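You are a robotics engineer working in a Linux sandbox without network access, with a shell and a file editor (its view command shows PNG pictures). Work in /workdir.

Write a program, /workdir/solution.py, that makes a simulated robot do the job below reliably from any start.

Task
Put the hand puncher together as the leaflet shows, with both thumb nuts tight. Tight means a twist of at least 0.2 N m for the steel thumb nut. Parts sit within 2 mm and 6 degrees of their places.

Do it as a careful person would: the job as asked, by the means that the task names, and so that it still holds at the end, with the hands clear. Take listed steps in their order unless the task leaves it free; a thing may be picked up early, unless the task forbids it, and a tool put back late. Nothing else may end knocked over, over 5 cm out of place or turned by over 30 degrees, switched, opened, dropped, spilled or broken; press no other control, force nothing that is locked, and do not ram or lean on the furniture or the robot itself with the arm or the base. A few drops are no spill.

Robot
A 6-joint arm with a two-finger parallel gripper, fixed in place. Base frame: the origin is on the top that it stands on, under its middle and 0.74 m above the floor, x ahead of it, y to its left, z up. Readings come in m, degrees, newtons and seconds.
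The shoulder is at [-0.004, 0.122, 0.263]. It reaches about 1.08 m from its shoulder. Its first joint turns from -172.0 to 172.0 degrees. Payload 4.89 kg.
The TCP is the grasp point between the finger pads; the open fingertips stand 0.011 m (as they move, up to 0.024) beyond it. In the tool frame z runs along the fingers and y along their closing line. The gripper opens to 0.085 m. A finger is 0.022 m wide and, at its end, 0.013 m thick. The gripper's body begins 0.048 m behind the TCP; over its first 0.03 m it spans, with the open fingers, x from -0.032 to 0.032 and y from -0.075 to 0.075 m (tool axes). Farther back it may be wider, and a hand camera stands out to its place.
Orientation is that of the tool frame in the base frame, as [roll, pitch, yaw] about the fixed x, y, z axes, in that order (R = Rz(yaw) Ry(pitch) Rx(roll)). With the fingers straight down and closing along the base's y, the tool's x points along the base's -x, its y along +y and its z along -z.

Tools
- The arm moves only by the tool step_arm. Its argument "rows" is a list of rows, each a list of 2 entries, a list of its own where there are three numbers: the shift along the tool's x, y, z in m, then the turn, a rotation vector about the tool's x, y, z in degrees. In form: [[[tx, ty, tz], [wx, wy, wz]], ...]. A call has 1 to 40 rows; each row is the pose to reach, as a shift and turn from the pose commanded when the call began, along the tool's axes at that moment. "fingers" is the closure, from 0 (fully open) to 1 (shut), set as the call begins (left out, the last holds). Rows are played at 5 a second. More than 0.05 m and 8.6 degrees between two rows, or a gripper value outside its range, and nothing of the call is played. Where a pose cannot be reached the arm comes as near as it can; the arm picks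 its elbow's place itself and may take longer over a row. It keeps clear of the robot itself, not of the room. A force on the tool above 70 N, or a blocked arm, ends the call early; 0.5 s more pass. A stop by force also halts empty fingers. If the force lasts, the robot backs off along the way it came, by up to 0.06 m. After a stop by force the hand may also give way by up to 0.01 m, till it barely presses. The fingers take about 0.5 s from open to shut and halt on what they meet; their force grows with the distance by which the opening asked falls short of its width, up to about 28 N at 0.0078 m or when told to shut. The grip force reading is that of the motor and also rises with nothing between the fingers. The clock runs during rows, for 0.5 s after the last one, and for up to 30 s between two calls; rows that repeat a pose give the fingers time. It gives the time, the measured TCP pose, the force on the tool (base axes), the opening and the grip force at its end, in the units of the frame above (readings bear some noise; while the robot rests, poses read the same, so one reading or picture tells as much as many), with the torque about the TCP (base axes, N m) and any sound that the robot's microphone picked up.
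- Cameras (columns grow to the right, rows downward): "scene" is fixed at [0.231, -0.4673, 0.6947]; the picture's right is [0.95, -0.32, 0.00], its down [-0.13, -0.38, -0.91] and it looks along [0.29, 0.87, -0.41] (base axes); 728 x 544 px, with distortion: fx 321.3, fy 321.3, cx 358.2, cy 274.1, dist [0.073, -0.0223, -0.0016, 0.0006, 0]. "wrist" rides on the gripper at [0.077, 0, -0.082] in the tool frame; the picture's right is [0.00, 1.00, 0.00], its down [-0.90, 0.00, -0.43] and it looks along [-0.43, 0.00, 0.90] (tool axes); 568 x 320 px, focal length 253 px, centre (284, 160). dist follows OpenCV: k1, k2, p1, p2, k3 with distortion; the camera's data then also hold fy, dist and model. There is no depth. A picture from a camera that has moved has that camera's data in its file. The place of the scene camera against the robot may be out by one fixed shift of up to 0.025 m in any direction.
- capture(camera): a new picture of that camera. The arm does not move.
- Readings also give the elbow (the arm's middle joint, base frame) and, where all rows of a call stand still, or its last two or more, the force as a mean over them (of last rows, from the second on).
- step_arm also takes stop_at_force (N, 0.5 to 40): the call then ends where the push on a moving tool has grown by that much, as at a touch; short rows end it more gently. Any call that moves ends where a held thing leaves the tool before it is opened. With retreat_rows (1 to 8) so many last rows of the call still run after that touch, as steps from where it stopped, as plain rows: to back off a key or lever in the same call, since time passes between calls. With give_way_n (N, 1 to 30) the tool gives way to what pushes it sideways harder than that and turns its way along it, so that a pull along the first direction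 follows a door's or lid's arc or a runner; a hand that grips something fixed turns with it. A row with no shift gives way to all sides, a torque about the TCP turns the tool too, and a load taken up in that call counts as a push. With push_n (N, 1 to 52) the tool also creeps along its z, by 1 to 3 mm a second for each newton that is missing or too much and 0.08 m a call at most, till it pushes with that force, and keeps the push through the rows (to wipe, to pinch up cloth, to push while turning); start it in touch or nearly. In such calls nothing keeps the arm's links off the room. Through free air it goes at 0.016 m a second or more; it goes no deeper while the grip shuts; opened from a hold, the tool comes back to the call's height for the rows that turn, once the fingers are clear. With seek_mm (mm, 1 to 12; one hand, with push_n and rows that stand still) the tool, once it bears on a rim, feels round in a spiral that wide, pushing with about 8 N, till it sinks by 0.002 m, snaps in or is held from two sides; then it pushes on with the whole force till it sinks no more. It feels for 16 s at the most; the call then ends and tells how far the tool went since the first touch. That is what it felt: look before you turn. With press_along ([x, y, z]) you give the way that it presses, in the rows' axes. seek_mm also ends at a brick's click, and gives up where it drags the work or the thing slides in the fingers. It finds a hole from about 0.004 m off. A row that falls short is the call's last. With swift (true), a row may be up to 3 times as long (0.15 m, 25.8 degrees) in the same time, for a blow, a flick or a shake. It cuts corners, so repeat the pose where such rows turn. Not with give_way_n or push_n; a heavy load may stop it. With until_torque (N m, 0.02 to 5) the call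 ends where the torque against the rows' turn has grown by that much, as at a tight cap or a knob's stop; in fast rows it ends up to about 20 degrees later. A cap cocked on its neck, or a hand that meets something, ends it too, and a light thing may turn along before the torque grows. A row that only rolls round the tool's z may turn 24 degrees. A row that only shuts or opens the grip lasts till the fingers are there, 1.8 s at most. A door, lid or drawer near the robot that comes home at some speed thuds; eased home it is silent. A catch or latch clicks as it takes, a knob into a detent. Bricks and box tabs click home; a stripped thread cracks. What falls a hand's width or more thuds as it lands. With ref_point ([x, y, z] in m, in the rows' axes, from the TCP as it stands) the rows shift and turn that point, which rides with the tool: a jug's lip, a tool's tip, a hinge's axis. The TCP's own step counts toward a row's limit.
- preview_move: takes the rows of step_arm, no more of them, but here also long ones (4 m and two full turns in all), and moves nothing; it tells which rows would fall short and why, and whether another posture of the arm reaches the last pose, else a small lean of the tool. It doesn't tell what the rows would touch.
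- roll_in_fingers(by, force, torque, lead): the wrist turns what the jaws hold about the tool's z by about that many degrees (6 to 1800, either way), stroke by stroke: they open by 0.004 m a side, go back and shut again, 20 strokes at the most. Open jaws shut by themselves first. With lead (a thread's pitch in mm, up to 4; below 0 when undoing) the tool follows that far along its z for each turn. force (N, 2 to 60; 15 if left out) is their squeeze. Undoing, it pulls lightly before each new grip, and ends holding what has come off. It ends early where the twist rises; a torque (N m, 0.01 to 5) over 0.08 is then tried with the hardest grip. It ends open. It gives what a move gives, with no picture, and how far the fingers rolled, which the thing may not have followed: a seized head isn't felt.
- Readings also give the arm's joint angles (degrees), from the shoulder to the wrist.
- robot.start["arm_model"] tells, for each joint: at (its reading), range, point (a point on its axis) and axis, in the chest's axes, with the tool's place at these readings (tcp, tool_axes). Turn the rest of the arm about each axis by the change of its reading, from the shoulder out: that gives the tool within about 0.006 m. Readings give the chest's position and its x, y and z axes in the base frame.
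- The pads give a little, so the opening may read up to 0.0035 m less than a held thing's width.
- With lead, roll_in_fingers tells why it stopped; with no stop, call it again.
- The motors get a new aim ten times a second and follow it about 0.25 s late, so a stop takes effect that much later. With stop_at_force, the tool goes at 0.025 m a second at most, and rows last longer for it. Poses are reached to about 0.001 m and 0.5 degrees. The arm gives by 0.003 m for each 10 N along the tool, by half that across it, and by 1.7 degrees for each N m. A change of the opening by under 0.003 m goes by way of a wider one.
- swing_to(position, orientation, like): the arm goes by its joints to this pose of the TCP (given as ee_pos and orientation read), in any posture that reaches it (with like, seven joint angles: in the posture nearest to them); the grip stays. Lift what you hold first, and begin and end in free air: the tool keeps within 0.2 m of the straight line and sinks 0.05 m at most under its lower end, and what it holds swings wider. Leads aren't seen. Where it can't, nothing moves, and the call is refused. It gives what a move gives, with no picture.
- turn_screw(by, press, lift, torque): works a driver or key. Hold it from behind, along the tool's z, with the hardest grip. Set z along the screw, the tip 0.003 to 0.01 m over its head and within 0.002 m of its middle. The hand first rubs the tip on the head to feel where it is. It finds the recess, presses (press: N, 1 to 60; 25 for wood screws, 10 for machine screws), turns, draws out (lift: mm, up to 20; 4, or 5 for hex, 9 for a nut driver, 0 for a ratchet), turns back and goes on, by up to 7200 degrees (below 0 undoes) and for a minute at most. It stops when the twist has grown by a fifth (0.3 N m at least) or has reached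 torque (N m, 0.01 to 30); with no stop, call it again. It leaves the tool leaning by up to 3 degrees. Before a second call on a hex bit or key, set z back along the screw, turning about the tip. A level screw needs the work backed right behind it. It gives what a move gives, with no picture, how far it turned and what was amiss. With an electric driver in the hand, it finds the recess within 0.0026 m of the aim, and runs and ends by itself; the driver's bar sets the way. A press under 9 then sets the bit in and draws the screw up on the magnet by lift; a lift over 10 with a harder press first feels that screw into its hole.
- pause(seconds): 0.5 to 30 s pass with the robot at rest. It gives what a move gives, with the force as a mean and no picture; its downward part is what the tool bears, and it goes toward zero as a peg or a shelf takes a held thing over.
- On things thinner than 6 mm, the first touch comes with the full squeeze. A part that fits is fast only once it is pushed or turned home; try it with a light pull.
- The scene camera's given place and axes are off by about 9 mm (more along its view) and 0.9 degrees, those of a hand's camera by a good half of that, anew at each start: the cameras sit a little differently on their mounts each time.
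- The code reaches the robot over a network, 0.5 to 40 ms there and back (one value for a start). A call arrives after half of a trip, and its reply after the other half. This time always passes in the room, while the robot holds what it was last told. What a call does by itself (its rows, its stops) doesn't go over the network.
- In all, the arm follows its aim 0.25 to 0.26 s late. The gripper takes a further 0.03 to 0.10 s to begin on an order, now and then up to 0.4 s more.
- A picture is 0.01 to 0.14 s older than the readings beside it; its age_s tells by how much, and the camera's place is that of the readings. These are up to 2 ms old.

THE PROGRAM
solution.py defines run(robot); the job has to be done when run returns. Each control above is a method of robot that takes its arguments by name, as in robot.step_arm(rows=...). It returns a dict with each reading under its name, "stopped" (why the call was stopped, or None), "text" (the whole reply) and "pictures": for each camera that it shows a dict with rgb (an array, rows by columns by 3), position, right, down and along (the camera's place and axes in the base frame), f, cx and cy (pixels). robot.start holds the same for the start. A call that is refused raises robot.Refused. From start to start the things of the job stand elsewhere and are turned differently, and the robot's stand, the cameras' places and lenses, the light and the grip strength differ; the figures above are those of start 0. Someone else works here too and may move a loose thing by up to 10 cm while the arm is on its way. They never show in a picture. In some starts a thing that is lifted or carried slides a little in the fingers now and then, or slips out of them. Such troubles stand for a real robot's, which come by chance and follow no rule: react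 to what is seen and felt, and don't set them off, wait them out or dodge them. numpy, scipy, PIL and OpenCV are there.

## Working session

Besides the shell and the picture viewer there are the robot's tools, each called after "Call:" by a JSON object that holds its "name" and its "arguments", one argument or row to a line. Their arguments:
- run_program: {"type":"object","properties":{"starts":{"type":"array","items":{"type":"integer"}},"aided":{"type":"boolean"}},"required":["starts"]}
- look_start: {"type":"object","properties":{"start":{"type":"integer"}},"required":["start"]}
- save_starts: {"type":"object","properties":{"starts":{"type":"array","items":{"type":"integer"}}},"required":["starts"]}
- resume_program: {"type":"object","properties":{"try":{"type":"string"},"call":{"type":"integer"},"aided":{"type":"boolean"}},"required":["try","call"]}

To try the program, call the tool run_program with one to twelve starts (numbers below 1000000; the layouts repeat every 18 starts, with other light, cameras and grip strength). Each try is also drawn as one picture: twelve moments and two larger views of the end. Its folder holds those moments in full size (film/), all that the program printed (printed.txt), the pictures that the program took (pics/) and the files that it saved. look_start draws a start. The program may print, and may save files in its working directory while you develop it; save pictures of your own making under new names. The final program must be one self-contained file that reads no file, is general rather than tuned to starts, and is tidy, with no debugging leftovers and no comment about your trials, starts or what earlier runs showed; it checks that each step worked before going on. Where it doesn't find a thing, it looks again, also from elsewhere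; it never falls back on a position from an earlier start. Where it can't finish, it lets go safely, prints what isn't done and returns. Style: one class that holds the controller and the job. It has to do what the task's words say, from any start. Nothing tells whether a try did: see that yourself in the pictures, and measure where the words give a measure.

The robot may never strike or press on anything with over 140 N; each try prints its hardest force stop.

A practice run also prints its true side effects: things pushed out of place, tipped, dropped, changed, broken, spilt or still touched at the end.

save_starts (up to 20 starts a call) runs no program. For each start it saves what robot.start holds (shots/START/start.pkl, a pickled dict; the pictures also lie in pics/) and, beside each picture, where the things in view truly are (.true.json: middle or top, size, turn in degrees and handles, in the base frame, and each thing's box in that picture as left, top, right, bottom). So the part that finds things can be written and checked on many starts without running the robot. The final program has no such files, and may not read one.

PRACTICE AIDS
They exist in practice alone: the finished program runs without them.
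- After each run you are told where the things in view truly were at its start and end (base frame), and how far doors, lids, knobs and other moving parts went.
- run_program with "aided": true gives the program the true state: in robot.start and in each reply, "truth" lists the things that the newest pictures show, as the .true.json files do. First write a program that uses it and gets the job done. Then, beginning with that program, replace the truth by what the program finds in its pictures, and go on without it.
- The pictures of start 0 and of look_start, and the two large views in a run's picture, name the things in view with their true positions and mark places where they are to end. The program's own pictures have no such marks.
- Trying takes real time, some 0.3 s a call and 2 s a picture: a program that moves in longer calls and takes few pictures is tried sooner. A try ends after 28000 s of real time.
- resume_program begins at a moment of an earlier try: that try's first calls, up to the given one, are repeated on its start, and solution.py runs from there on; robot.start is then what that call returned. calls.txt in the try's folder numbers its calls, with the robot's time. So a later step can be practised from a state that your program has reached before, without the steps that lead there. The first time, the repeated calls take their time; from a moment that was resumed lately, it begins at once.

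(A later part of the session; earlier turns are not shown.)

```bash
cd /workdir; wc -l src/*.py; cat src/10_geometry.py src/20_arm.py
```

```text
  247 src/10_geometry.py
  143 src/20_arm.py
  151 src/30_vision.py
  331 src/35_finding.py
  247 src/40_planning.py
  540 src/50_job.py
 1659 total
"""Assembles the hand puncher: dies, stop strip, guide bar, thumb nuts, springs, pins.

Everything is found with the wrist camera, by colour first and then by fitting edge models
of the parts to its pictures. Grasps and paths are checked against those models.
Lengths are in metres and angles in degrees, unless a name or comment says otherwise.
"""
from collections import Counter
from functools import lru_cache
from itertools import product
from types import SimpleNamespace as Record

import cv2
import numpy as np
from scipy import ndimage
from scipy.linalg import block_diag
from scipy.spatial import ConvexHull, KDTree
from scipy.spatial.transform import Rotation

MM = 0.001
UP = np.array([0.0, 0.0, 1.0])
FLAT = np.array([1.0, 1.0, 0.0])


# ---------------------------------------------------------------- geometry

def norm(v):
    return np.sqrt(np.square(v).sum(-1))


def unit(v):
    v = np.asarray(v, float)
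    return v / np.maximum(norm(v), 1e-12)[..., None]


def turn(axis, degrees):
    return Rotation.from_rotvec(unit(axis) * degrees, degrees=True).as_matrix()


def turn_vector(R):
    return Rotation.from_matrix(R).as_rotvec(degrees=True)


def angle(a, b):
    return np.degrees(np.arccos(np.clip(unit(a) @ unit(b), -1, 1)))


def heading(v):
    return np.degrees(np.arctan2(v[1], v[0]))


def wrap(degrees):
    return (degrees + 180) % 360 - 180


def along(degrees):
    return np.array([np.cos(np.radians(degrees)), np.sin(np.radians(degrees)), 0.0])


def tip_over(a, b):
    """The shortest rotation that takes direction a to direction b."""
    axis = np.cross(a, b)
    return turn(axis if norm(axis) > 1e-9 else np.cross(a, [0.6, 0.8, 0.1]), angle(a, b))


def grid(*axes):
    return np.stack(np.meshgrid(*axes, indexing="ij"), -1).reshape(-1, len(axes))


def spread(low, high, step):
    return np.linspace(low, high, int(np.ceil((high - low) / step - 1e-9)) + 1)


def circle(x, y, z, radius, count):
    t = (np.arange(count) + 0.5) * 2 * np.pi / count
    out = np.column_stack([np.cos(t), np.sin(t), 0 * t])
    return np.array([x, y, z]) + radius * out, np.cross(UP, out)


def segment(a, b, step):
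    a, b = np.array(a, float), np.array(b, float)
    count = max(2, int(round(norm(b - a) / step)))
    t = (np.arange(count)[:, None] + 0.5) / count
    return a + (b - a) * t, np.tile(unit(b - a), (count, 1))


def rectangle(x0, x1, y0, y1):
    return [(x0, y0), (x1, y0), (x1, y1), (x0, y1)]


def raised(corners, z):
    return [(x, y, z) for x, y in corners]


def box_corners(box):
    return grid(box[0:2], box[2:4], box[4:6])


def box_skin(box, step):
    points = grid(*(spread(box[k], box[k + 1], step) for k in (0, 2, 4)))
    return points[(np.isclose(points, box[0::2]) | np.isclose(points, box[1::2])).any(1)]


def drum_rims(drum):
    x, y, radius, *ends = drum
    return np.vstack([circle(x, y, z, radius, 16)[0] for z in ends])


# ---------------------------------------------------------------- models of the things

def shape(colour, boxes=(), drums=(), wedges=(), outlines=(), holes=(), step=8):
    """A model from sizes in mm; its origin is the middle of its underside.

    boxes: (x0, x1, y0, y1, z0, z1); drums: (x, y, radius, z0, z1); holes: (x, y, z, radius);
    wedges and outlines are lists of corners.
    """
    edges = [segment(a, b, step) for corners in outlines for a, b in zip(corners, corners[1:] + corners[:1])]
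    edges += [circle(x, y, z, r, 12 if r < 6 else 20) for x, y, z, r in holes]
    edges += [circle(x, y, z, r, 8 if r < 5 else 24) for x, y, r, z0, z1 in drums if z1 - z0 > 8 for z in (z0, z1)]
    boxes, drums = np.reshape(boxes, (-1, 6)) * MM, np.reshape(drums, (-1, 5)) * MM
    solids = [box_corners(box) for box in boxes] + [np.array(wedge) * MM for wedge in wedges]
    rims = [drum_rims(drum) for drum in drums]
    skin = np.vstack(solids + rims + [box_skin(box, step * MM) for box in boxes])
    return Record(colour=colour, drums=drums, skin=skin, round=not solids,
                  hulls=[np.linspace(solid[:, None], solid, 9).reshape(-1, 3) for solid in solids] + rims,
                  faces=[np.unique(ConvexHull(solid).equations.round(7), axis=0) for solid in solids],
                  points=np.vstack([e[0] for e in edges]) * MM, tangents=np.vstack([e[1] for e in edges]),
                  middle=(skin.min(0) + skin.max(0)) / 2, size=np.ptp(skin, axis=0))


STRIP_OUTLINE = [(-95, 20.6), (-95, -20.6), (-73, -20.6), (-73, -1.5), (73, -1.5), (73, -20.6), (95, -20.6), (95, 20.6)]
LEAFLET_FACE = [(-210, -96, 1), (210, -96, 1), (210, 57, 265), (-210, 57, 265)]
SHAPES = {
    "base": shape("blue", boxes=[(-100, 100, -50, 50, 0, 17.8)], drums=[(x, 22, 3.8, 17.8, 53.8) for x in (-78, 78)],
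                  outlines=[raised(rectangle(-99.9, 99.9, -49.9, 49.9), 17.6)],
                  holes=[(x, -15, 17.6, 11.4) for x in (-34, 34)]),
    "strip": shape("white", boxes=[(-95, 95, -1.5, 20.6, 0, 13), (-95, -73, -20.6, 20.6, 0, 13), (73, 95, -20.6, 20.6, 0, 13)],
                   outlines=[raised(STRIP_OUTLINE, z) for z in (0, 13)],
                   holes=[(x, 9.5, 13, 4.2) for x in (-78, 78)], step=6),
    "bar": shape("steel", boxes=[(-95, 95, -29.1, 29.1, 0, 14)],
                 outlines=[raised(rectangle(-95, 95, -29.1, 29.1), z) for z in (0, 14)],
                 holes=[(x, 18.4, 14, 4.2) for x in (-78, 78)] + [(x, -18.6, 14, 9.9) for x in (-34, 34)], step=7),
    "die": shape("brass", drums=[(0, 0, 10.85, 0.8, 16.2)], holes=[(0, 0, z, 3.9) for z in (0, 17)]),
    "nut": shape("steel", drums=[(0, 0, 13.05, 3.2, 14.7), (0, 0, 6.5, 0, 3.2)],
                 holes=[(0, 0, 0, 6.5), (0, 0, 0, 4.4), (0, 0, 15, 4.4)]),
    "spring": shape("red", drums=[(0, 0, 9.25, 0.6, 19.4)], holes=[(0, 0, z, 3.6) for z in (0, 20)]),
    "pin": shape("black", drums=[(0, 0, 13.6, 31.5, 44), (0, 0, 8.8, 44, 48.6), (0, 0, 2.85, 0, 31.5)],
                 holes=[(0, 0, 48.6, 8.8)]),
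    "board": shape("wood", boxes=[(-150, 150, -105, 105, 0, 9), (93, 137, -15, 95, 9, 41)],
                   outlines=[raised(rectangle(-150, 150, -105, 105), 8.8), raised(rectangle(93, 137, -15, 95), 41)],
                   holes=[(115, y, 41, 3.7) for y in (10, 70)], step=10),
    "leaflet": shape("white", wedges=[LEAFLET_FACE + [(-210, 97, 0), (210, 97, 0)]], outlines=[LEAFLET_FACE], step=20),
    "clutter": shape(None, boxes=[(190, 420, 50, 350, 0, 245)], outlines=[raised(rectangle(190, 420, 50, 350), 0)], step=80),
}
REVERSIBLE = ("die", "strip", "spring")


def body(kind, R, p):
    return Record(kind=kind, shape=SHAPES[kind], R=np.array(R, float), p=np.array(p, float))


def centred(kind, R, centre):
    return body(kind, R, centre - R @ SHAPES[kind].middle)


def carried(thing, p, R):
    """A thing given in a frame, as it stands when that frame is at p with the axes R."""
    return body(thing.kind, R @ thing.R, p + R @ thing.p)


def relative(thing, p, R):
    return body(thing.kind, R.T @ thing.R, (thing.p - p) @ R)


def members(thing, riders):
    """A thing together with the parts that ride on it, which are given in its frame."""
    return [thing] + [carried(rider, thing.p, thing.R) for rider in riders]


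def without(things, *left_out):
    return [thing for thing in things if not any(thing is other for other in left_out)]


def centre(thing):
    return thing.p + thing.R @ thing.shape.middle


def skin(thing):
    return thing.shape.skin @ thing.R.T + thing.p


def tilt(thing):
    return angle(thing.R[:, 2], UP)


def distance(points, thing):
    """How far the points lie outside a thing; never more than in truth."""
    local = (points - thing.p) @ thing.R
    gaps = [(local @ faces[:, :3].T + faces[:, 3]).max(-1) for faces in thing.shape.faces]
    for x, y, radius, z0, z1 in thing.shape.drums:
        height = local[..., 2]
        gaps.append(np.maximum(norm(local[..., :2] - [x, y]) - radius, np.maximum(z0 - height, height - z1)))
    return np.min(gaps, axis=0)


def ground(point, things):
    """The height of the highest surface over a point of the table."""
    column = point * FLAT + np.arange(0, 80, 0.5)[:, None] * MM * UP
    return max([0.0] + [column[distance(column, thing) < 0.2 * MM, 2].max(initial=0) for thing in things])


def edges(thing, eye):
    """Points and tangents of the edges of a thing, with its round sides as seen from the eye."""
    points, tangents = [thing.shape.points], [thing.shape.tangents]
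    local = (eye - thing.p) @ thing.R
    for x, y, radius, z0, z1 in thing.shape.drums:
        to_eye = (local - [x, y, 0]) * FLAT
        if norm(to_eye) > 1.5 * radius and z1 - z0 > 8 * MM:
            ahead, out = radius / norm(to_eye), unit(to_eye)
            for side in (-1, 1):
                foot = [x, y, 0] + radius * (ahead * out + side * np.sqrt(1 - ahead ** 2) * np.array([-out[1], out[0], 0]))
                line = segment(foot + z0 * UP, foot + z1 * UP, 3 * MM)
                points.append(line[0])
                tangents.append(line[1])
    return np.vstack(points) @ thing.R.T + thing.p, np.vstack(tangents) @ thing.R.T


def hidden(points, eye, things, shrink=0.25 * MM):
    """Which points have one of the things between them and the eye."""
    out = np.zeros(len(points), bool)
    sight = unit(points - eye)
    for thing in things:
        offset = centre(thing) - eye
        if not (offset @ offset - (sight @ offset) ** 2 < thing.shape.size @ thing.shape.size / 4).any():
            continue
        start = (points - thing.p) @ thing.R
        ray = (eye - thing.p) @ thing.R - start + 1e-12
        for faces in thing.shape.faces:
            rate = ray @ faces[:, :3].T
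            t = -(start @ faces[:, :3].T + faces[:, 3] + shrink) / rate
            out |= np.where(rate < 0, t, 0).max(1) < np.where(rate > 0, t, 1).min(1)
        for x, y, radius, z0, z1 in thing.shape.drums:
            offset = start[:, :2] - [x, y]
            t0, t1 = (z0 + shrink - start[:, 2]) / ray[:, 2], (z1 - shrink - start[:, 2]) / ray[:, 2]
            low, high = np.maximum(np.minimum(t0, t1), 0), np.minimum(np.maximum(t0, t1), 1)
            nearest = np.clip(-(offset * ray[:, :2]).sum(1) / (ray[:, :2] ** 2).sum(1), low, high)
            out |= (low < high) & (norm(offset + nearest[:, None] * ray[:, :2]) < radius - shrink)
    return out


# ---------------------------------------------------------------- arm and hand

SHOULDER = np.array([0.06, 0.0, 0.263])
UPPER_ARM, FOREARM, SIDE_STEP, WRIST_STEP, HAND_LENGTH = 0.425, 0.392, 0.134, 0.1, 0.242
LONGEST_SPAN = 0.813
ROLL_LIMIT = 171
FULL_OPENING = 0.0855
TALLEST_PART = 0.05
PAD_HALF_WIDTH = 0.011
CAMERA_PLACE = np.array([0.077, 0.0, -0.082])
HAND_BOXES = np.array([(-38, 38, -42, 42, -150, -60), (64, 98, -17, 17, -110, -78), (-58, -30, -20, 20, -122, -78)]) * MM


def tool_axes(facing, lean=0.0):
    """Fingers down, the camera looking toward `facing`; a positive lean swings the fingers that way."""
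    return turn(UP, facing) @ turn([0, 1, 0], 180 - lean)


def wrist_frame(p, z):
    wrist = p - HAND_LENGTH * z
    reach = (wrist - SHOULDER) * FLAT
    left = along(90 + heading(reach) - np.degrees(np.arcsin(min(SIDE_STEP / norm(reach), 1))))
    return wrist, left, unit(np.cross(z, left))


def posture(p, R):
    """Where the arm's joints lie for a tool pose, the angle of the last one, and whether the arm can do it.

    Its `span` runs from the shoulder to the wrist; its `room` is how far the wrist keeps off the robot's stand.
    """
    wrist, left, link = wrist_frame(p, R[:, 2])
    knuckle = wrist - WRIST_STEP * link - SIDE_STEP * left
    span = norm(knuckle - SHOULDER)
    way = (knuckle - SHOULDER) / span
    part = min((UPPER_ARM ** 2 - FOREARM ** 2 + span ** 2) / (2 * span), UPPER_ARM)
    room = norm((knuckle - SHOULDER) * FLAT) - np.interp(knuckle[2], [0.16, 0.21], [0.29, 0.17])
    elbow = SHOULDER + part * way + np.sqrt(UPPER_ARM ** 2 - part ** 2) * np.cross(way, left)
    roll = np.degrees(np.arctan2(link @ R[:, 1], -link @ R[:, 0]))
    return Record(joints=[wrist, wrist - WRIST_STEP * link, knuckle, elbow], roll=roll, span=span, room=room,
                  possible=room > 0 and span < LONGEST_SPAN and abs(roll) < ROLL_LIMIT)


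def comfortable(pose):
    """Whether a pose leaves the arm room for small corrections and a lift."""
    arm = posture(*pose)
    return arm.room > 0.015 and arm.span < LONGEST_SPAN - 0.005 and abs(arm.roll) < ROLL_LIMIT - 5


def rolled(p, z, roll):
    """The tool's axes at p, given its z and the angle of the last joint."""
    x = turn(z, roll) @ -wrist_frame(p, z)[2]
    return np.column_stack([x, np.cross(z, x), z])


def between(start, end, step=0.04):
    """Poses along a straight line, eased at both ends; the last joint never passes its stop."""
    (p0, R0), (p1, R1) = start, end
    roll0, roll1 = posture(*start).roll, posture(*end).roll
    count = int(np.ceil(max(norm(p1 - p0) / step, norm(turn_vector(R0.T @ R1)) / 7, abs(roll1 - roll0) / 9, 1)))
    while True:
        shares = np.cumsum([1, 2] + [3] * (count - 1) + [2, 1]) / (3 * count + 3)
        poses = [start]
        for t in shares:
            p = p0 + t * (p1 - p0)
            poses.append((p, rolled(p, unit(R0[:, 2] + t * (R1 - R0)[:, 2]), roll0 + t * (roll1 - roll0))))
        if all(norm(turn_vector(a[1].T @ b[1])) < 7.8 for a, b in zip(poses, poses[1:])):
            return poses[1:]
        count += 1 + count // 8


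def finger_depth(opening):
    """How far the fingertips stand beyond the TCP."""
    return 0.0243 - 0.055 * (1 - np.sqrt(1 - ((opening / 2 - 0.005) / 0.05715) ** 2))


def finger_boxes(opening):
    """The pads, the links and the knuckles of both fingers as boxes in the tool frame."""
    y, z = opening / 2, finger_depth(opening)
    one = np.array([(-0.011, 0.011, y, y + 0.013, z - 0.040, z),
                    (-0.014, 0.014, y + 0.005, y + 0.031, z - 0.062, z - 0.036),
                    (-0.020, 0.020, y + 0.001, y + 0.020, z - 0.062, z - 0.040),
                    (-0.020, 0.020, 0.0, max(y + 0.033, 0.066), -0.105, z - 0.060)])
    return np.stack([one, one[:, [0, 1, 3, 2, 4, 5]] * [1, 1, -1, -1, 1, 1]], 1).reshape(-1, 6)


@lru_cache(maxsize=None)
def hand_points(opening_mm):
    """Points all over the hand in the tool frame, and the room that each of them needs."""
    boxes = finger_boxes(opening_mm * MM)
    groups = [(boxes[:2], 5, 0), (boxes[2:6], 11, 2), (boxes[6:], 16, 4), (HAND_BOXES, 18, 5)]
    skins = [(box_skin(box, step * MM), room * MM) for group, step, room in groups for box in group]
    return np.vstack([s for s, _ in skins]), np.concatenate([np.full(len(s), room) for s, room in skins])


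def clearance(pose, opening, things, held=None, floor=0.0):
    """The least gap from hand, arm and held part to the floor and the things; -1 if out of reach."""
    p, R = pose
    arm = posture(p, R)
    if not arm.possible:
        return -1.0
    points, room = hand_points(round(opening / MM))
    if held:
        points, room = np.vstack([points, skin(held)]), np.r_[room, np.zeros(len(held.shape.skin))]
    flange = np.linspace(p - 0.15 * R[:, 2], arm.joints[0], 3)
    wrist = np.vstack([np.linspace(a, b, 5) for a, b in zip(arm.joints[:2], arm.joints[1:])])
    forearm = np.linspace(*arm.joints[2:], 12)
    points = np.vstack([points @ R.T + p, flange, wrist, forearm])
    room = np.r_[room, np.repeat([0.05, 0.068, 0.055], [len(flange), len(wrist), len(forearm)])]
    least = (points[:, 2] - room).min() - floor
    for thing in things:
        near = norm(points - centre(thing)) - room < norm(thing.shape.size) / 2 + least
        if near.any():
            least = min(least, (distance(points[near], thing) - room[near]).min())
    return least


def shifted(pose, shift):
    return pose[0] + shift, pose[1]


def lifted(pose, height):
    """The pose raised to a height, and drawn in as far as the arm's length demands."""
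    p, R = shifted(pose, max(height - pose[0][2], 0) * UP)
    while p[2] > pose[0][2] and posture(p, R).span > LONGEST_SPAN - 0.002 and norm(p * FLAT) > 0.5:
        p = p - 0.003 * unit(p * FLAT)
    return p, R


def route(start, end, opening, things, held):
    """The lowest clear way up, across and down, as a list of legs; None if there is none.

    A part is carried low and slowly, so that it comes to no harm if it slips.
    """
    floor, margin, step = (0.014, 0.016, 0.02) if held else (TALLEST_PART, 0.012, 0.04)
    for height in (0, *np.arange(0.04, 0.145, 0.01), 0.16, 0.19, 0.23, 0.28, 0.34, 0.42):
        a, b = lifted(start, height), lifted(end, height)
        if any(clearance(pose, opening, things, held, floor) < margin for pose in [a] + between(a, b, 0.015)[::-1]):
            continue
        if all(clearance(pose, opening, things) > 0 for pose in between(end, b, 0.01)[2:]):
            return [(a, 0.02), (b, step), (end, 0.02)]
    return None
```

```bash
cd /workdir; cat src/30_vision.py
```

```text
# ---------------------------------------------------------------- pictures

def edge_tensor(image):
    gx, gy = (np.atleast_3d(cv2.Scharr(image, cv2.CV_32F, *order, scale=1 / 32)) for order in ((1, 0), (0, 1)))
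    return np.dstack([(gx * gx).sum(2), (gx * gy).sum(2), (gy * gy).sum(2)])


def prepare(shot, opening, tool_p, tool_R):
    """A wrist picture with its edges, the camera's data and the state of the hand."""
    logs = np.log(cv2.GaussianBlur(shot["rgb"].astype(np.float32), (0, 0), 0.6) + 20)
    axes = Rotation.from_matrix(np.column_stack([shot["right"], shot["down"], shot["along"]])).as_matrix()
    return Record(rgb=shot["rgb"], tensor=edge_tensor(logs), given_p=np.array(shot["position"], float), given_R=axes,
                  f=shot["f"], middle=np.array([shot["cx"], shot["cy"]]) - 0.5, opening=opening, tool_p=tool_p, tool_R=tool_R)


def mount(view, error, margin=4):
    """Corrects the camera's place by its mounting error (shift, turn) and masks the fingers."""
    view.p = view.given_p + view.given_R @ error[:3]
    view.R = view.given_R @ Rotation.from_rotvec(error[3:]).as_matrix()
    if margin:
        taken = np.zeros(view.rgb.shape[:2], np.uint8)
        for box in finger_boxes(view.opening):
            box[4] = max(box[4], -0.072)
            corners = project(view, box_corners(box) @ view.tool_R.T + view.tool_p)
            cv2.fillConvexPoly(taken, cv2.convexHull(np.int32(np.round(corners))), 1)
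        view.free = 1 - cv2.dilate(taken, np.ones((2 * margin + 1,) * 2, np.uint8))
        view.free[:2] = view.free[-2:] = view.free[:, :2] = view.free[:, -2:] = 0


def project(view, points):
    local = (points - view.p) @ view.R
    return local[..., :2] / np.maximum(local[..., 2:], 1e-3) * view.f + view.middle


def sample(image, pixels, how=cv2.INTER_LINEAR):
    pixels = np.asarray(pixels, np.float32)
    count = pixels.size // 2
    rows = np.zeros((count // 256 + 1, 256, 2), np.float32)
    rows.reshape(-1, 2)[:count] = pixels.reshape(-1, 2).clip(-1e4, 1e4)
    values = cv2.remap(image, rows, None, how).reshape(-1, *image.shape[2:])
    return values[:count].reshape(pixels.shape[:-1] + image.shape[2:])


def in_sight(view, points, things=()):
    free = sample(view.free, project(view, points), cv2.INTER_NEAREST) > 0
    return free & ~hidden(points, view.p, things)


def seen_edges(view, thing, others):
    """The visible edge points of a thing with their pixels and the edges' normals in the picture."""
    points, tangents = edges(thing, view.p)
    keep = in_sight(view, points, [thing]) & ~hidden(points, view.p, others, -0.5 * MM)
    points, tangents = points[keep], tangents[keep]
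    pixels = project(view, points)
    way = unit(project(view, points + 1e-4 * tangents) - pixels)
    return points, pixels, np.column_stack([-way[:, 1], way[:, 0]])


def contrast(view, pixels, normals, how=cv2.INTER_LINEAR):
    """The colour gradient along the normals, less the one across them."""
    J = sample(view.tensor, pixels, how)
    nx, ny = normals[..., 0], normals[..., 1]
    through = J[..., 0] * nx * nx + 2 * J[..., 1] * nx * ny + J[..., 2] * ny * ny
    return np.sqrt(np.maximum(3 * through - 2 * (J[..., 0] + J[..., 2]), 0))


def strength(contrasts):
    return contrasts ** 2 / (contrasts ** 2 + 0.04 ** 2)


def match_edges(view, thing, others, reach):
    """For each visible edge point: the picture's edge nearby, as an offset in pixels with a weight,
    and the pixels by which the point moves across the edge for each metre in space."""
    points, pixels, normals = seen_edges(view, thing, others)
    steps = spread(-2 * reach - 1, 2 * reach + 1, 0.5)
    profile = contrast(view, pixels[:, None] + normals[:, None] * steps[:, None], normals[:, None], cv2.INTER_CUBIC)
    before, here, after = profile[:, :-2], profile[:, 1:-1], profile[:, 2:]
    worth = (here > before) * (here >= after) * np.sqrt(here) * strength(here) * np.exp(-0.5 * (steps[1:-1] / reach) ** 2)
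    best = np.arange(len(points)), worth.argmax(1)
    before, here, after = before[best], here[best], after[best]
    shift = np.clip(0.5 * (after - before) / np.maximum(2 * here - before - after, 1e-9), -0.5, 0.5)
    offsets = steps[1:-1][best[1]] + shift * (steps[1] - steps[0])
    local = (points - view.p) @ view.R
    rates = np.column_stack([normals, -(normals * local[:, :2]).sum(1) / local[:, 2]]) * view.f / local[:, 2:]
    weights = (worth[best] > 0) * strength(here) / (1 + (2 * offsets / reach) ** 2)
    return points, offsets, weights, rates @ view.R.T


def moved(thing, shift, spin):
    return centred(thing.kind, Rotation.from_rotvec(spin).as_matrix() @ thing.R, centre(thing) + shift)


def stiffness(shift, spin, axes=np.eye(3)):
    """Weights that tie a fit to its first guess, from the doubts (mm, degrees) along the given axes."""
    out = np.zeros((6, 6))
    out[:3, :3] = axes @ np.diag((np.ones(3) * shift * MM) ** -2.0) @ axes.T
    out[3:, 3:] = axes @ np.diag(np.radians(np.ones(3) * spin) ** -2.0) @ axes.T
    return out


RESTING = stiffness([20, 20, 0.03], [0.03, 0.03, 20])
LOOSE = stiffness(6, 10)


def departure(thing, guess):
    return np.r_[centre(thing) - centre(guess), np.radians(turn_vector(thing.R @ guess.R.T))]


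def fit(thing, views, others, ties, reaches=(4, 3, 2, 1.5, 1.2, 1, 1), riders=()):
    """Moves a model, and any that ride on it, until their edges lie on those in the pictures."""
    guess = thing
    for reach in reaches:
        normal, pull = ties.copy(), -ties @ departure(thing, guess)
        group = members(thing, riders)
        for view, member in product(views, group):
            points, offsets, weights, rates = match_edges(view, member, others + without(group, member), reach)
            jacobian = np.hstack([rates, np.cross(points - centre(thing), rates)])
            normal += jacobian.T * weights @ jacobian
            pull += jacobian.T * weights @ offsets
        step = np.linalg.solve(normal, pull)
        thing = moved(thing, step[:3], step[3:])
    return thing


def support(group, views, others, unseen=0.0):
    """From 0 to 1: the share of the things' visible edges that the pictures show; near `unseen` if few are visible."""
    shown, count = 10 * unseen, 10
    for view, member in product(views, group):
        _, pixels, normals = seen_edges(view, member, others + without(group, member))
        near = pixels[:, None] + normals[:, None] * np.array([[-0.5], [0], [0.5]])
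        shown += strength(contrast(view, near, normals[:, None]).max(1)).sum()
        count += len(pixels)
    return shown / count


def calibrate(base, views, error, reaches):
    """Fits the base and the camera's mounting error together, to views from all round."""
    guess, ties = base, block_diag(RESTING, stiffness([4, 4, 10], 1))
    for reach in reaches:
        normal, pull = ties.copy(), -ties @ np.r_[departure(base, guess), error]
        for view in views:
            mount(view, error, margin=0)
            points, offsets, weights, rates = match_edges(view, base, [], reach)
            jacobian = np.hstack([rates, np.cross(points - centre(base), rates),
                                  -rates @ view.R, -np.cross(points - view.p, rates) @ view.R])
            normal += jacobian.T * weights @ jacobian
            pull += jacobian.T * weights @ offsets
        step = np.linalg.solve(normal, pull)
        base, error = moved(base, step[:3], step[3:6]), error + step[6:]
    return base, error
```

```bash
cd /workdir; cat src/35_finding.py
```

```text
# ---------------------------------------------------------------- finding things by colour

CONVINCING, CERTAIN = 0.4, 0.52
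RANDOM = np.random.default_rng(0)


def ramp(x, zero, one):
    return np.clip((x - zero) / (one - zero), 0, 1)


def tones(view):
    """Warmth, magenta and lightness of each pixel, in hundredths of a natural logarithm."""
    red, green, blue = np.moveaxis(100 * np.log(cv2.GaussianBlur(view.rgb.astype(np.float32), (0, 0), 1.0) + 8), 2, 0)
    return np.dstack([red - blue, (red + blue) / 2 - green, green])


def cloth_tone(views):
    """The tones of the table cloth: the largest dark surface in views from high up."""
    pixels = np.vstack([tones(view)[view.free > 0][::7] for view in views])
    rough = np.median(pixels[pixels[:, 2] < np.percentile(pixels[:, 2], 35)], 0)
    return np.median(pixels[(abs(pixels - rough) < [6, 4, 40]).all(1)], 0)


def classify(view, cloth):
    """Notes how well each pixel agrees with each material."""
    warm, magenta, light = np.moveaxis(tones(view) - np.float32(cloth), 2, 0)
    overexposed = ramp(cv2.blur(view.rgb, (3, 3)).min(2).astype(np.float32), 205, 228)
    warm *= 1 - overexposed
    bare = ramp(abs(warm), 14, 8) * ramp(magenta, -5, -2.5) * ramp(light, 55, 35) * ramp(light, -70, -50)
    plain = ramp(warm, -16, -8) * ramp(warm, 28, 18) * (1 - bare)
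    brass = np.maximum(ramp(magenta, -19, -26) * ramp(warm, 25, 45), ramp(warm, 80, 100) * ramp(magenta, 0, -10))
    view.colour = {"cloth": bare,
                   "red": ramp(magenta, 8, 18) * ramp(warm, 30, 60),
                   "wood": ramp(warm, 18, 28) * ramp(magenta, 0, -5) * (1 - brass),
                   "brass": np.maximum(brass, 0.6 * ramp(light, 110, 135) * ramp(warm, 45, 30)),
                   "blue": ramp(warm, -4, -14) * ramp(warm, -75, -60) * ramp(magenta, -2, -5) * ramp(light, 95, 75),
                   "white": plain * ramp(light, 60, 85),
                   "steel": plain * (0.4 + 0.6 * ramp(light, -35, -5)),
                   "black": plain * (0.4 + 0.6 * ramp(light, 25, -5))}


def outline(view, points):
    """The pixels inside the convex outline of some points."""
    mask = np.zeros(view.free.shape, np.uint8)
    ahead = points[(points - view.p) @ view.R[:, 2] > 0.015]
    if len(ahead) > 2:
        cv2.fillConvexPoly(mask, cv2.convexHull(np.int32(np.round(8 * project(view, ahead)))), 1, shift=3)
    return mask


def silhouette(view, thing, first=0):
    return np.max([outline(view, hull @ thing.R.T + thing.p) for hull in thing.shape.hulls[first:]], axis=0)


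def grown(mask, pixels):
    return cv2.dilate(mask, cv2.getStructuringElement(cv2.MORPH_ELLIPSE, (2 * int(round(pixels)) + 1,) * 2))


def bridged(mask, pixels):
    return 1 - grown(1 - grown(mask, pixels), pixels)


def map_table(views, parts=()):
    """The cells of the table top that are bare cloth once the parts are gone, their rim and their convex hull."""
    xs, ys = np.arange(-0.1, 1.4, 0.005), np.arange(-1.2, 1.0, 0.005)
    cells = grid(xs, ys, [0.0]).reshape(len(xs), len(ys), 3)
    seen = [sample(cv2.blur(view.colour["cloth"], (3, 3)) * view.free, project(view, cells)) > 0.8 for view in views]
    patches = ndimage.label(ndimage.binary_opening(np.any(seen, axis=0), iterations=2))[0]
    bare = patches == 1 + np.bincount(patches.ravel())[1:].argmax()
    hull = ConvexHull(cells[bare][:, :2]).equations
    for part in parts:
        bare |= (distance(cells + centre(part)[2] * UP, part) < 0.02) & within(hull, cells)
    rim = bare & ~ndimage.binary_erosion(bare)
    return Record(cells=cells[bare], rim=cells[rim], to_rim=KDTree(cells[rim]).query, hull=hull)


def within(hull, points):
    return np.all([points[..., :2] @ side[:2] + side[2] < 0 for side in hull], axis=0)


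def marks(view, flats):
    """Three masks: the faces of some flat things, their own edges, and patches where other edges betray something."""
    faces = np.max([silhouette(view, flat) for flat in flats], axis=0)
    own, scale = np.zeros_like(faces), view.f / min(norm(centre(flat) - view.p) for flat in flats)
    for flat in flats:
        for pixel in np.int32(np.round(seen_edges(view, flat, without(flats, flat))[1])):
            cv2.circle(own, pixel.tolist(), int(0.004 * scale + 1), 1, -1)
    own = bridged(own, 0.007 * scale)
    strange = faces * (1 - own) * (view.tensor[..., 0] + view.tensor[..., 2] > 0.075 ** 2)
    faces = grown(faces, 2)
    return faces, own * faces, bridged(strange, 0.007 * scale)


def clues(kind, views, table, known):
    """For each view: how well its pixels suit the kind, and which of them may show it at all.

    Known things of a like colour are left out; but on the strip and the bar, a nut or pin shows by its edges.
    The drawings on the leaflet count as paper.
    """
    colour, plain = SHAPES[kind].colour, {"white", "steel", "black"}
    flats = [thing for thing in known if thing.kind in ("strip", "bar") and kind in ("nut", "pin")]
    out = []
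    for view in views:
        usable, suits = view.free * (outline(view, table.rim) if table else 1), view.colour[colour]
        for thing in without(known, *flats):
            alike = thing.shape.colour == colour or {thing.shape.colour, colour} <= plain
            if thing.kind == "leaflet" or alike:
                usable = usable * (1 - grown(silhouette(view, thing), 5 if thing.kind == "leaflet" else 2))
            elif thing.kind == "base" and colour in plain:
                usable = usable * (1 - grown(silhouette(view, thing, first=1), 2))
        if kind == "leaflet":
            suits = bridged(np.uint8(suits > 0.5), 10)
        if flats:
            faces, own, patches = marks(view, flats)
            usable, suits = usable * (1 - own), np.where(faces, patches * ramp(suits, 0.4, 0.8), suits)
        out.append(Record(view=view, usable=np.float32(usable), suits=np.float32(suits * usable)))
    return out


def colour_shares(thing, clue_list):
    """The share of a thing's colour within its outline, and in a ring round it."""
    totals = np.zeros((2, 2))
    for clue in clue_list:
        view = clue.view
        inner = silhouette(view, thing)
        ring = grown(inner, max(2, 0.003 * view.f / norm(view.p - centre(thing)))) - inner
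        for row, mask in enumerate((inner, ring)):
            totals[row] += clue.suits[mask > 0].sum(), clue.usable[mask > 0].sum()
    return totals[:, 0] / (totals[:, 1] + [40, 20])


def agreement(thing, clue_list, others):
    """From 0 to 1: how well the colours and edges in the pictures bear out a thing's pose."""
    inner, ring = colour_shares(thing, clue_list)
    return 0.5 * (inner - ring) + 0.5 * support([thing], [clue.view for clue in clue_list], others)


@lru_cache(maxsize=None)
def stencil(kind):
    """Points in and round the broad face of a large thing, weighted +1 inside and against that outside."""
    model = body(kind, np.eye(3), np.zeros(3))
    count = np.arange(233)
    shares = np.column_stack([(count + 0.5) / 233, (count * 144 + 0.5) % 233 / 233])
    if kind == "leaflet":
        corner, end, _, top = np.array(LEAFLET_FACE) * MM
        points = corner + (shares * 1.2 - 0.1) @ [end - corner, top - corner]
    else:
        span = model.shape.size[:2] + 2 * min(0.3 * model.shape.size[1], 0.03)
        points = np.column_stack([(shares - 0.5) * span, np.full(233, 0.007)])
    inside = distance(points, model) < 0.5 * MM
    return points, np.where(inside, 1 / inside.sum(), -0.7 / (~inside).sum())


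def search_large(kind, clue_list, places, tilting, fronting):
    """The pose that best covers the kind's colour, by a random search that narrows round the best tries."""
    points, weights = stencil(kind)
    maps = [cv2.blur(clue.suits - 0.4 * clue.usable, (3, 3)) for clue in clue_list]

    def votes(spots):
        return sum(sample(image, project(clue.view, spots)) for clue, image in zip(clue_list, maps))

    def axes(poses):
        return Rotation.from_euler("xyz", poses[:, 3:], degrees=True).as_matrix()

    to_places = KDTree(places).query
    likely = places[votes(places + points[weights > 0].mean(0) * UP + 0.005 * UP * tilting) > 0]
    if not len(likely):
        return None
    poses = np.zeros((4000, 6))
    poses[:, :3] = likely[RANDOM.integers(len(likely), size=len(poses))] + 0.007 * UP * tilting
    poses[:, 5] = RANDOM.uniform(0, 360, len(poses))
    length = SHAPES[kind].size[0]
    doubt = np.array([0.08 * length, 0.08 * length, 0.006 * tilting, 5 * tilting, 3 * tilting, 8])
    for scale, keep in ((1, 60), (0.7, 20), (0.5, 10), (0.35, 6), (0.25, 4), (0.15, 1)):
        worth = votes(points @ axes(poses).transpose(0, 2, 1) + poses[:, None, :3]) @ weights
        worth -= 10 * (to_places(poses[:, :3])[0] > 0.025)
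        if fronting:
            worth -= 10 * ((unit(poses[:, :3] - fronting.p) * axes(poses)[:, :, 1]).sum(1) < 0.7)
        best = poses[np.argsort(-worth)[:keep]]
        poses = np.vstack([best, np.repeat(best, 900 // keep, 0) + scale * doubt * RANDOM.normal(size=(900 // keep * keep, 6))])
    return body(kind, axes(best)[0], best[0, :3])


def best_of(things, count):
    return sorted(things, key=lambda thing: -thing.score)[:count]


def find_large(kind, views, table, known, places, fronting=None, last_seen=()):
    """The base, board, leaflet, strip or bar, with its `score`; None if its colour is nowhere.

    It is sought at the given places and where it was last seen, with its front toward the thing `fronting`.
    """
    clue_list = clues(kind, views, table, known)
    tilting = kind in ("strip", "bar")
    rough = search_large(kind, clue_list, places, tilting, fronting)
    if not rough:
        return None

    def tried(guess, ties, price):
        thing = fit(guess, views, known, ties, (12, 9, 6, 4, 3, 2, 1.5, 1, 1)[2 * tilting:])
        thing.score, thing.terms = agreement(thing, clue_list, known) - price, (ties, price)
        return thing

    found = [tried(thing, RESTING, 0) for thing in last_seen if thing.kind == kind]
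    for yaw in (0,) if fronting else (0, 180):
        guess = centred(kind, rough.R @ turn(UP, yaw), centre(rough))
        level = turn(UP, heading(guess.R[:, 0]))
        floors = {ground(point, known) for point in np.linspace(guess.p - 0.01 * guess.R[:, 1], guess.p + 0.01 * guess.R[:, 1], 3)}
        found += [tried(body(kind, level, guess.p * FLAT + floor * UP), RESTING, 0) for floor in (floors if tilting else [0])]
        if tilting:
            found.append(tried(guess, stiffness(6, [3, 8, 8], guess.R), 0.02))
    for thing in best_of(found, 2) if tilting and best_of(found, 1)[0].score < 0.75 else []:
        found += [tried(moved(thing, 0.008 * thing.R @ along(way), np.zeros(3)), *thing.terms) for way in range(0, 360, 90)]
    return best_of(found, 1)[0]


def bulk(kind):
    """The middle and the radius of a round part's thickest drum."""
    _, _, radius, z0, z1 = SHAPES[kind].drums[0]
    return (z0 + z1) / 2 * UP, radius


def thickest(part):
    return part.p + part.R @ bulk(part.kind)[0]


def blob_votes(kind, clue_list, spots):
    """How much the pictures look like a lone patch of the part's colour and size at each spot."""
    total, weight = 0, 0.6
    for clue in clue_list:
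        view = clue.view
        radius = bulk(kind)[1] * view.f / norm(view.p - spots.mean(0)).clip(0.08, max(view.p[2] * 1.15, 0.1))
        both = np.dstack([clue.suits, clue.usable])
        inner, outer = (cv2.GaussianBlur(both, (0, 0), k * radius) for k in (0.55, 1.5))
        patch = inner[..., 0] / (inner[..., 1] + 0.05) - outer[..., 0] / (outer[..., 1] + 0.05)
        votes = sample(np.dstack([patch * inner[..., 1], inner[..., 1]]), project(view, spots))
        total, weight = total + votes[:, 0], weight + votes[:, 1]
    return total / weight


def stances(kind, floors, uneven, height):
    """The ways in which a round part may stand, lie or (a pin) hang in a hole, as (axes, height of its bulk, ties, price)."""
    middle, radius = bulk(kind)
    around = range(0, 180 if kind in REVERSIBLE else 360, 30)
    for floor in floors:
        yield np.eye(3), floor + middle[2], RESTING, 0
        if kind not in REVERSIBLE:
            yield turn([1, 0, 0], 180), floor + SHAPES[kind].size[2] - middle[2], RESTING, 0.01
        if kind == "pin" and floor > 0.03:
            yield np.eye(3), floor + middle[2] - 0.03, stiffness([20, 20, 1], [0.03, 0.03, 20]), 0
    for floor in floors:
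        for way in around:
            yield turn(along(way), 90), floor + radius, stiffness([20, 20, 0.5], [3, 3, 20]), 0.02
    if uneven:
        for slant, way in [(0, 0)] + [(slant, way) for slant in (25, 50, 70) for way in range(0, 360, 30)]:
            yield turn(along(way), slant), height, LOOSE, 0.03


def at_rest(part, things):
    """Whether a round part neither floats nor is sunk in something."""
    points = skin(part)
    gap = min([points[:, 2].min()] + [distance(points, thing).min() for thing in things])
    return gap < 0.005 and all(distance(thickest(part), thing) > 0.003 for thing in things)


def find_round(kind, clue_list, known, near, reach, enough=1.0):
    """The best-fitting pose of a round part within reach of a point, with its `score`."""
    middle, radius = bulk(kind)
    spots = near * FLAT + grid(spread(-reach, reach, MM), spread(-reach, reach, MM), np.arange(6, 70, 2) * MM)
    votes = blob_votes(kind, clue_list, spots)
    peak = spots[votes.argmax()]
    floors = sorted({ground(peak + offset, known) for offset in [np.zeros(3), *circle(0, 0, 0, radius * 0.4, 4)[0]]})
    uneven = len({ground(peak + offset, known) for offset in [np.zeros(3), *circle(0, 0, 0, radius + 0.004, 12)[0]]}) > 1
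    views = [clue.view for clue in clue_list]

    def tried(R, spot, ties, price):
        thing = fit(body(kind, R, spot - R @ middle), views, known, ties, (3, 2, 1.5, 1, 1))
        thing.score = agreement(thing, clue_list, known) - price - 0.2 * (not at_rest(thing, known))
        thing.terms, thing.views = (ties, price), views
        return thing

    found = []
    for R, height, ties, price in stances(kind, floors, uneven, peak[2]):
        spot = spots[np.argmax(votes - 1e3 * abs(spots[:, 2] - height))] * FLAT + height * UP
        found.append(tried(R, spot, ties, price))
        if found[-1].score > enough:
            return found[-1]
    for count in (4, 2, 1, 1):
        for thing, way in product(best_of(found, count), range(20 * count, 20 * count + 360, 60)):
            found.append(tried(thing.R, thickest(thing) + 0.003 * along(way), *thing.terms))
            if thing.terms[0] is LOOSE:
                found.append(tried(turn(thing.R @ along(way), 14) @ thing.R, thickest(thing), *thing.terms))
    return best_of(found, 1)[0]


def wrong_way_up(nut, views):
    """Whether a nut's upper face shows the ring of its collar where the model has it plain, or the other way round."""
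    plain = nut.R[2, 2] > 0
    ring = circle(0, 0, 14 * MM if plain else MM, 7.5 * MM, 24)[0] @ nut.R.T + nut.p
    edginess = np.median([sample(view.tensor, project(view, ring))[:, ::2].sum(1) for view in views])
    return abs(nut.R[2, 2]) > 0.7 and (edginess > 0.055 ** 2) == plain


def find_small(wanted, views, table, known):
    """The loose round parts in the views, at most as many of each kind as wanted."""
    low, high = table.rim.min(0), table.rim.max(0)
    spots = grid(np.arange(low[0], high[0], 0.005), np.arange(low[1], high[1], 0.005), [0.0])
    spots = spots[within(table.hull, spots) & (norm(spots) > 0.25)]
    spots = (spots + np.arange(8, 70, 7)[:, None, None] * MM * UP).reshape(-1, 3)
    candidates = []
    for kind, count in wanted.items():
        clue_list = clues(kind, views, table, known)
        votes = blob_votes(kind, clue_list, spots)
        for _ in range(count + 7):
            peak = spots[votes.argmax()]
            if votes.max() < 0.12:
                break
            votes[norm((spots - peak) * FLAT) < 0.02] = 0
            seeing = sorted((clue for clue in clue_list if sample(clue.usable, project(clue.view, peak[None]))[0] > 0.5),
                            key=lambda clue: norm(clue.view.p - peak))
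            if seeing:
                candidates.append(find_round(kind, seeing[:4], known, peak, 0.008, enough=0.7))
    found = []
    for thing in best_of(candidates, len(candidates)):
        if thing.score > CONVINCING and sum(other.kind == thing.kind for other in found) < wanted[thing.kind]:
            unexplained = colour_shares(thing, clues(thing.kind, thing.views, table, known + found))[0]
            if unexplained > 0.3:
                found.append(thing)
    return found
```

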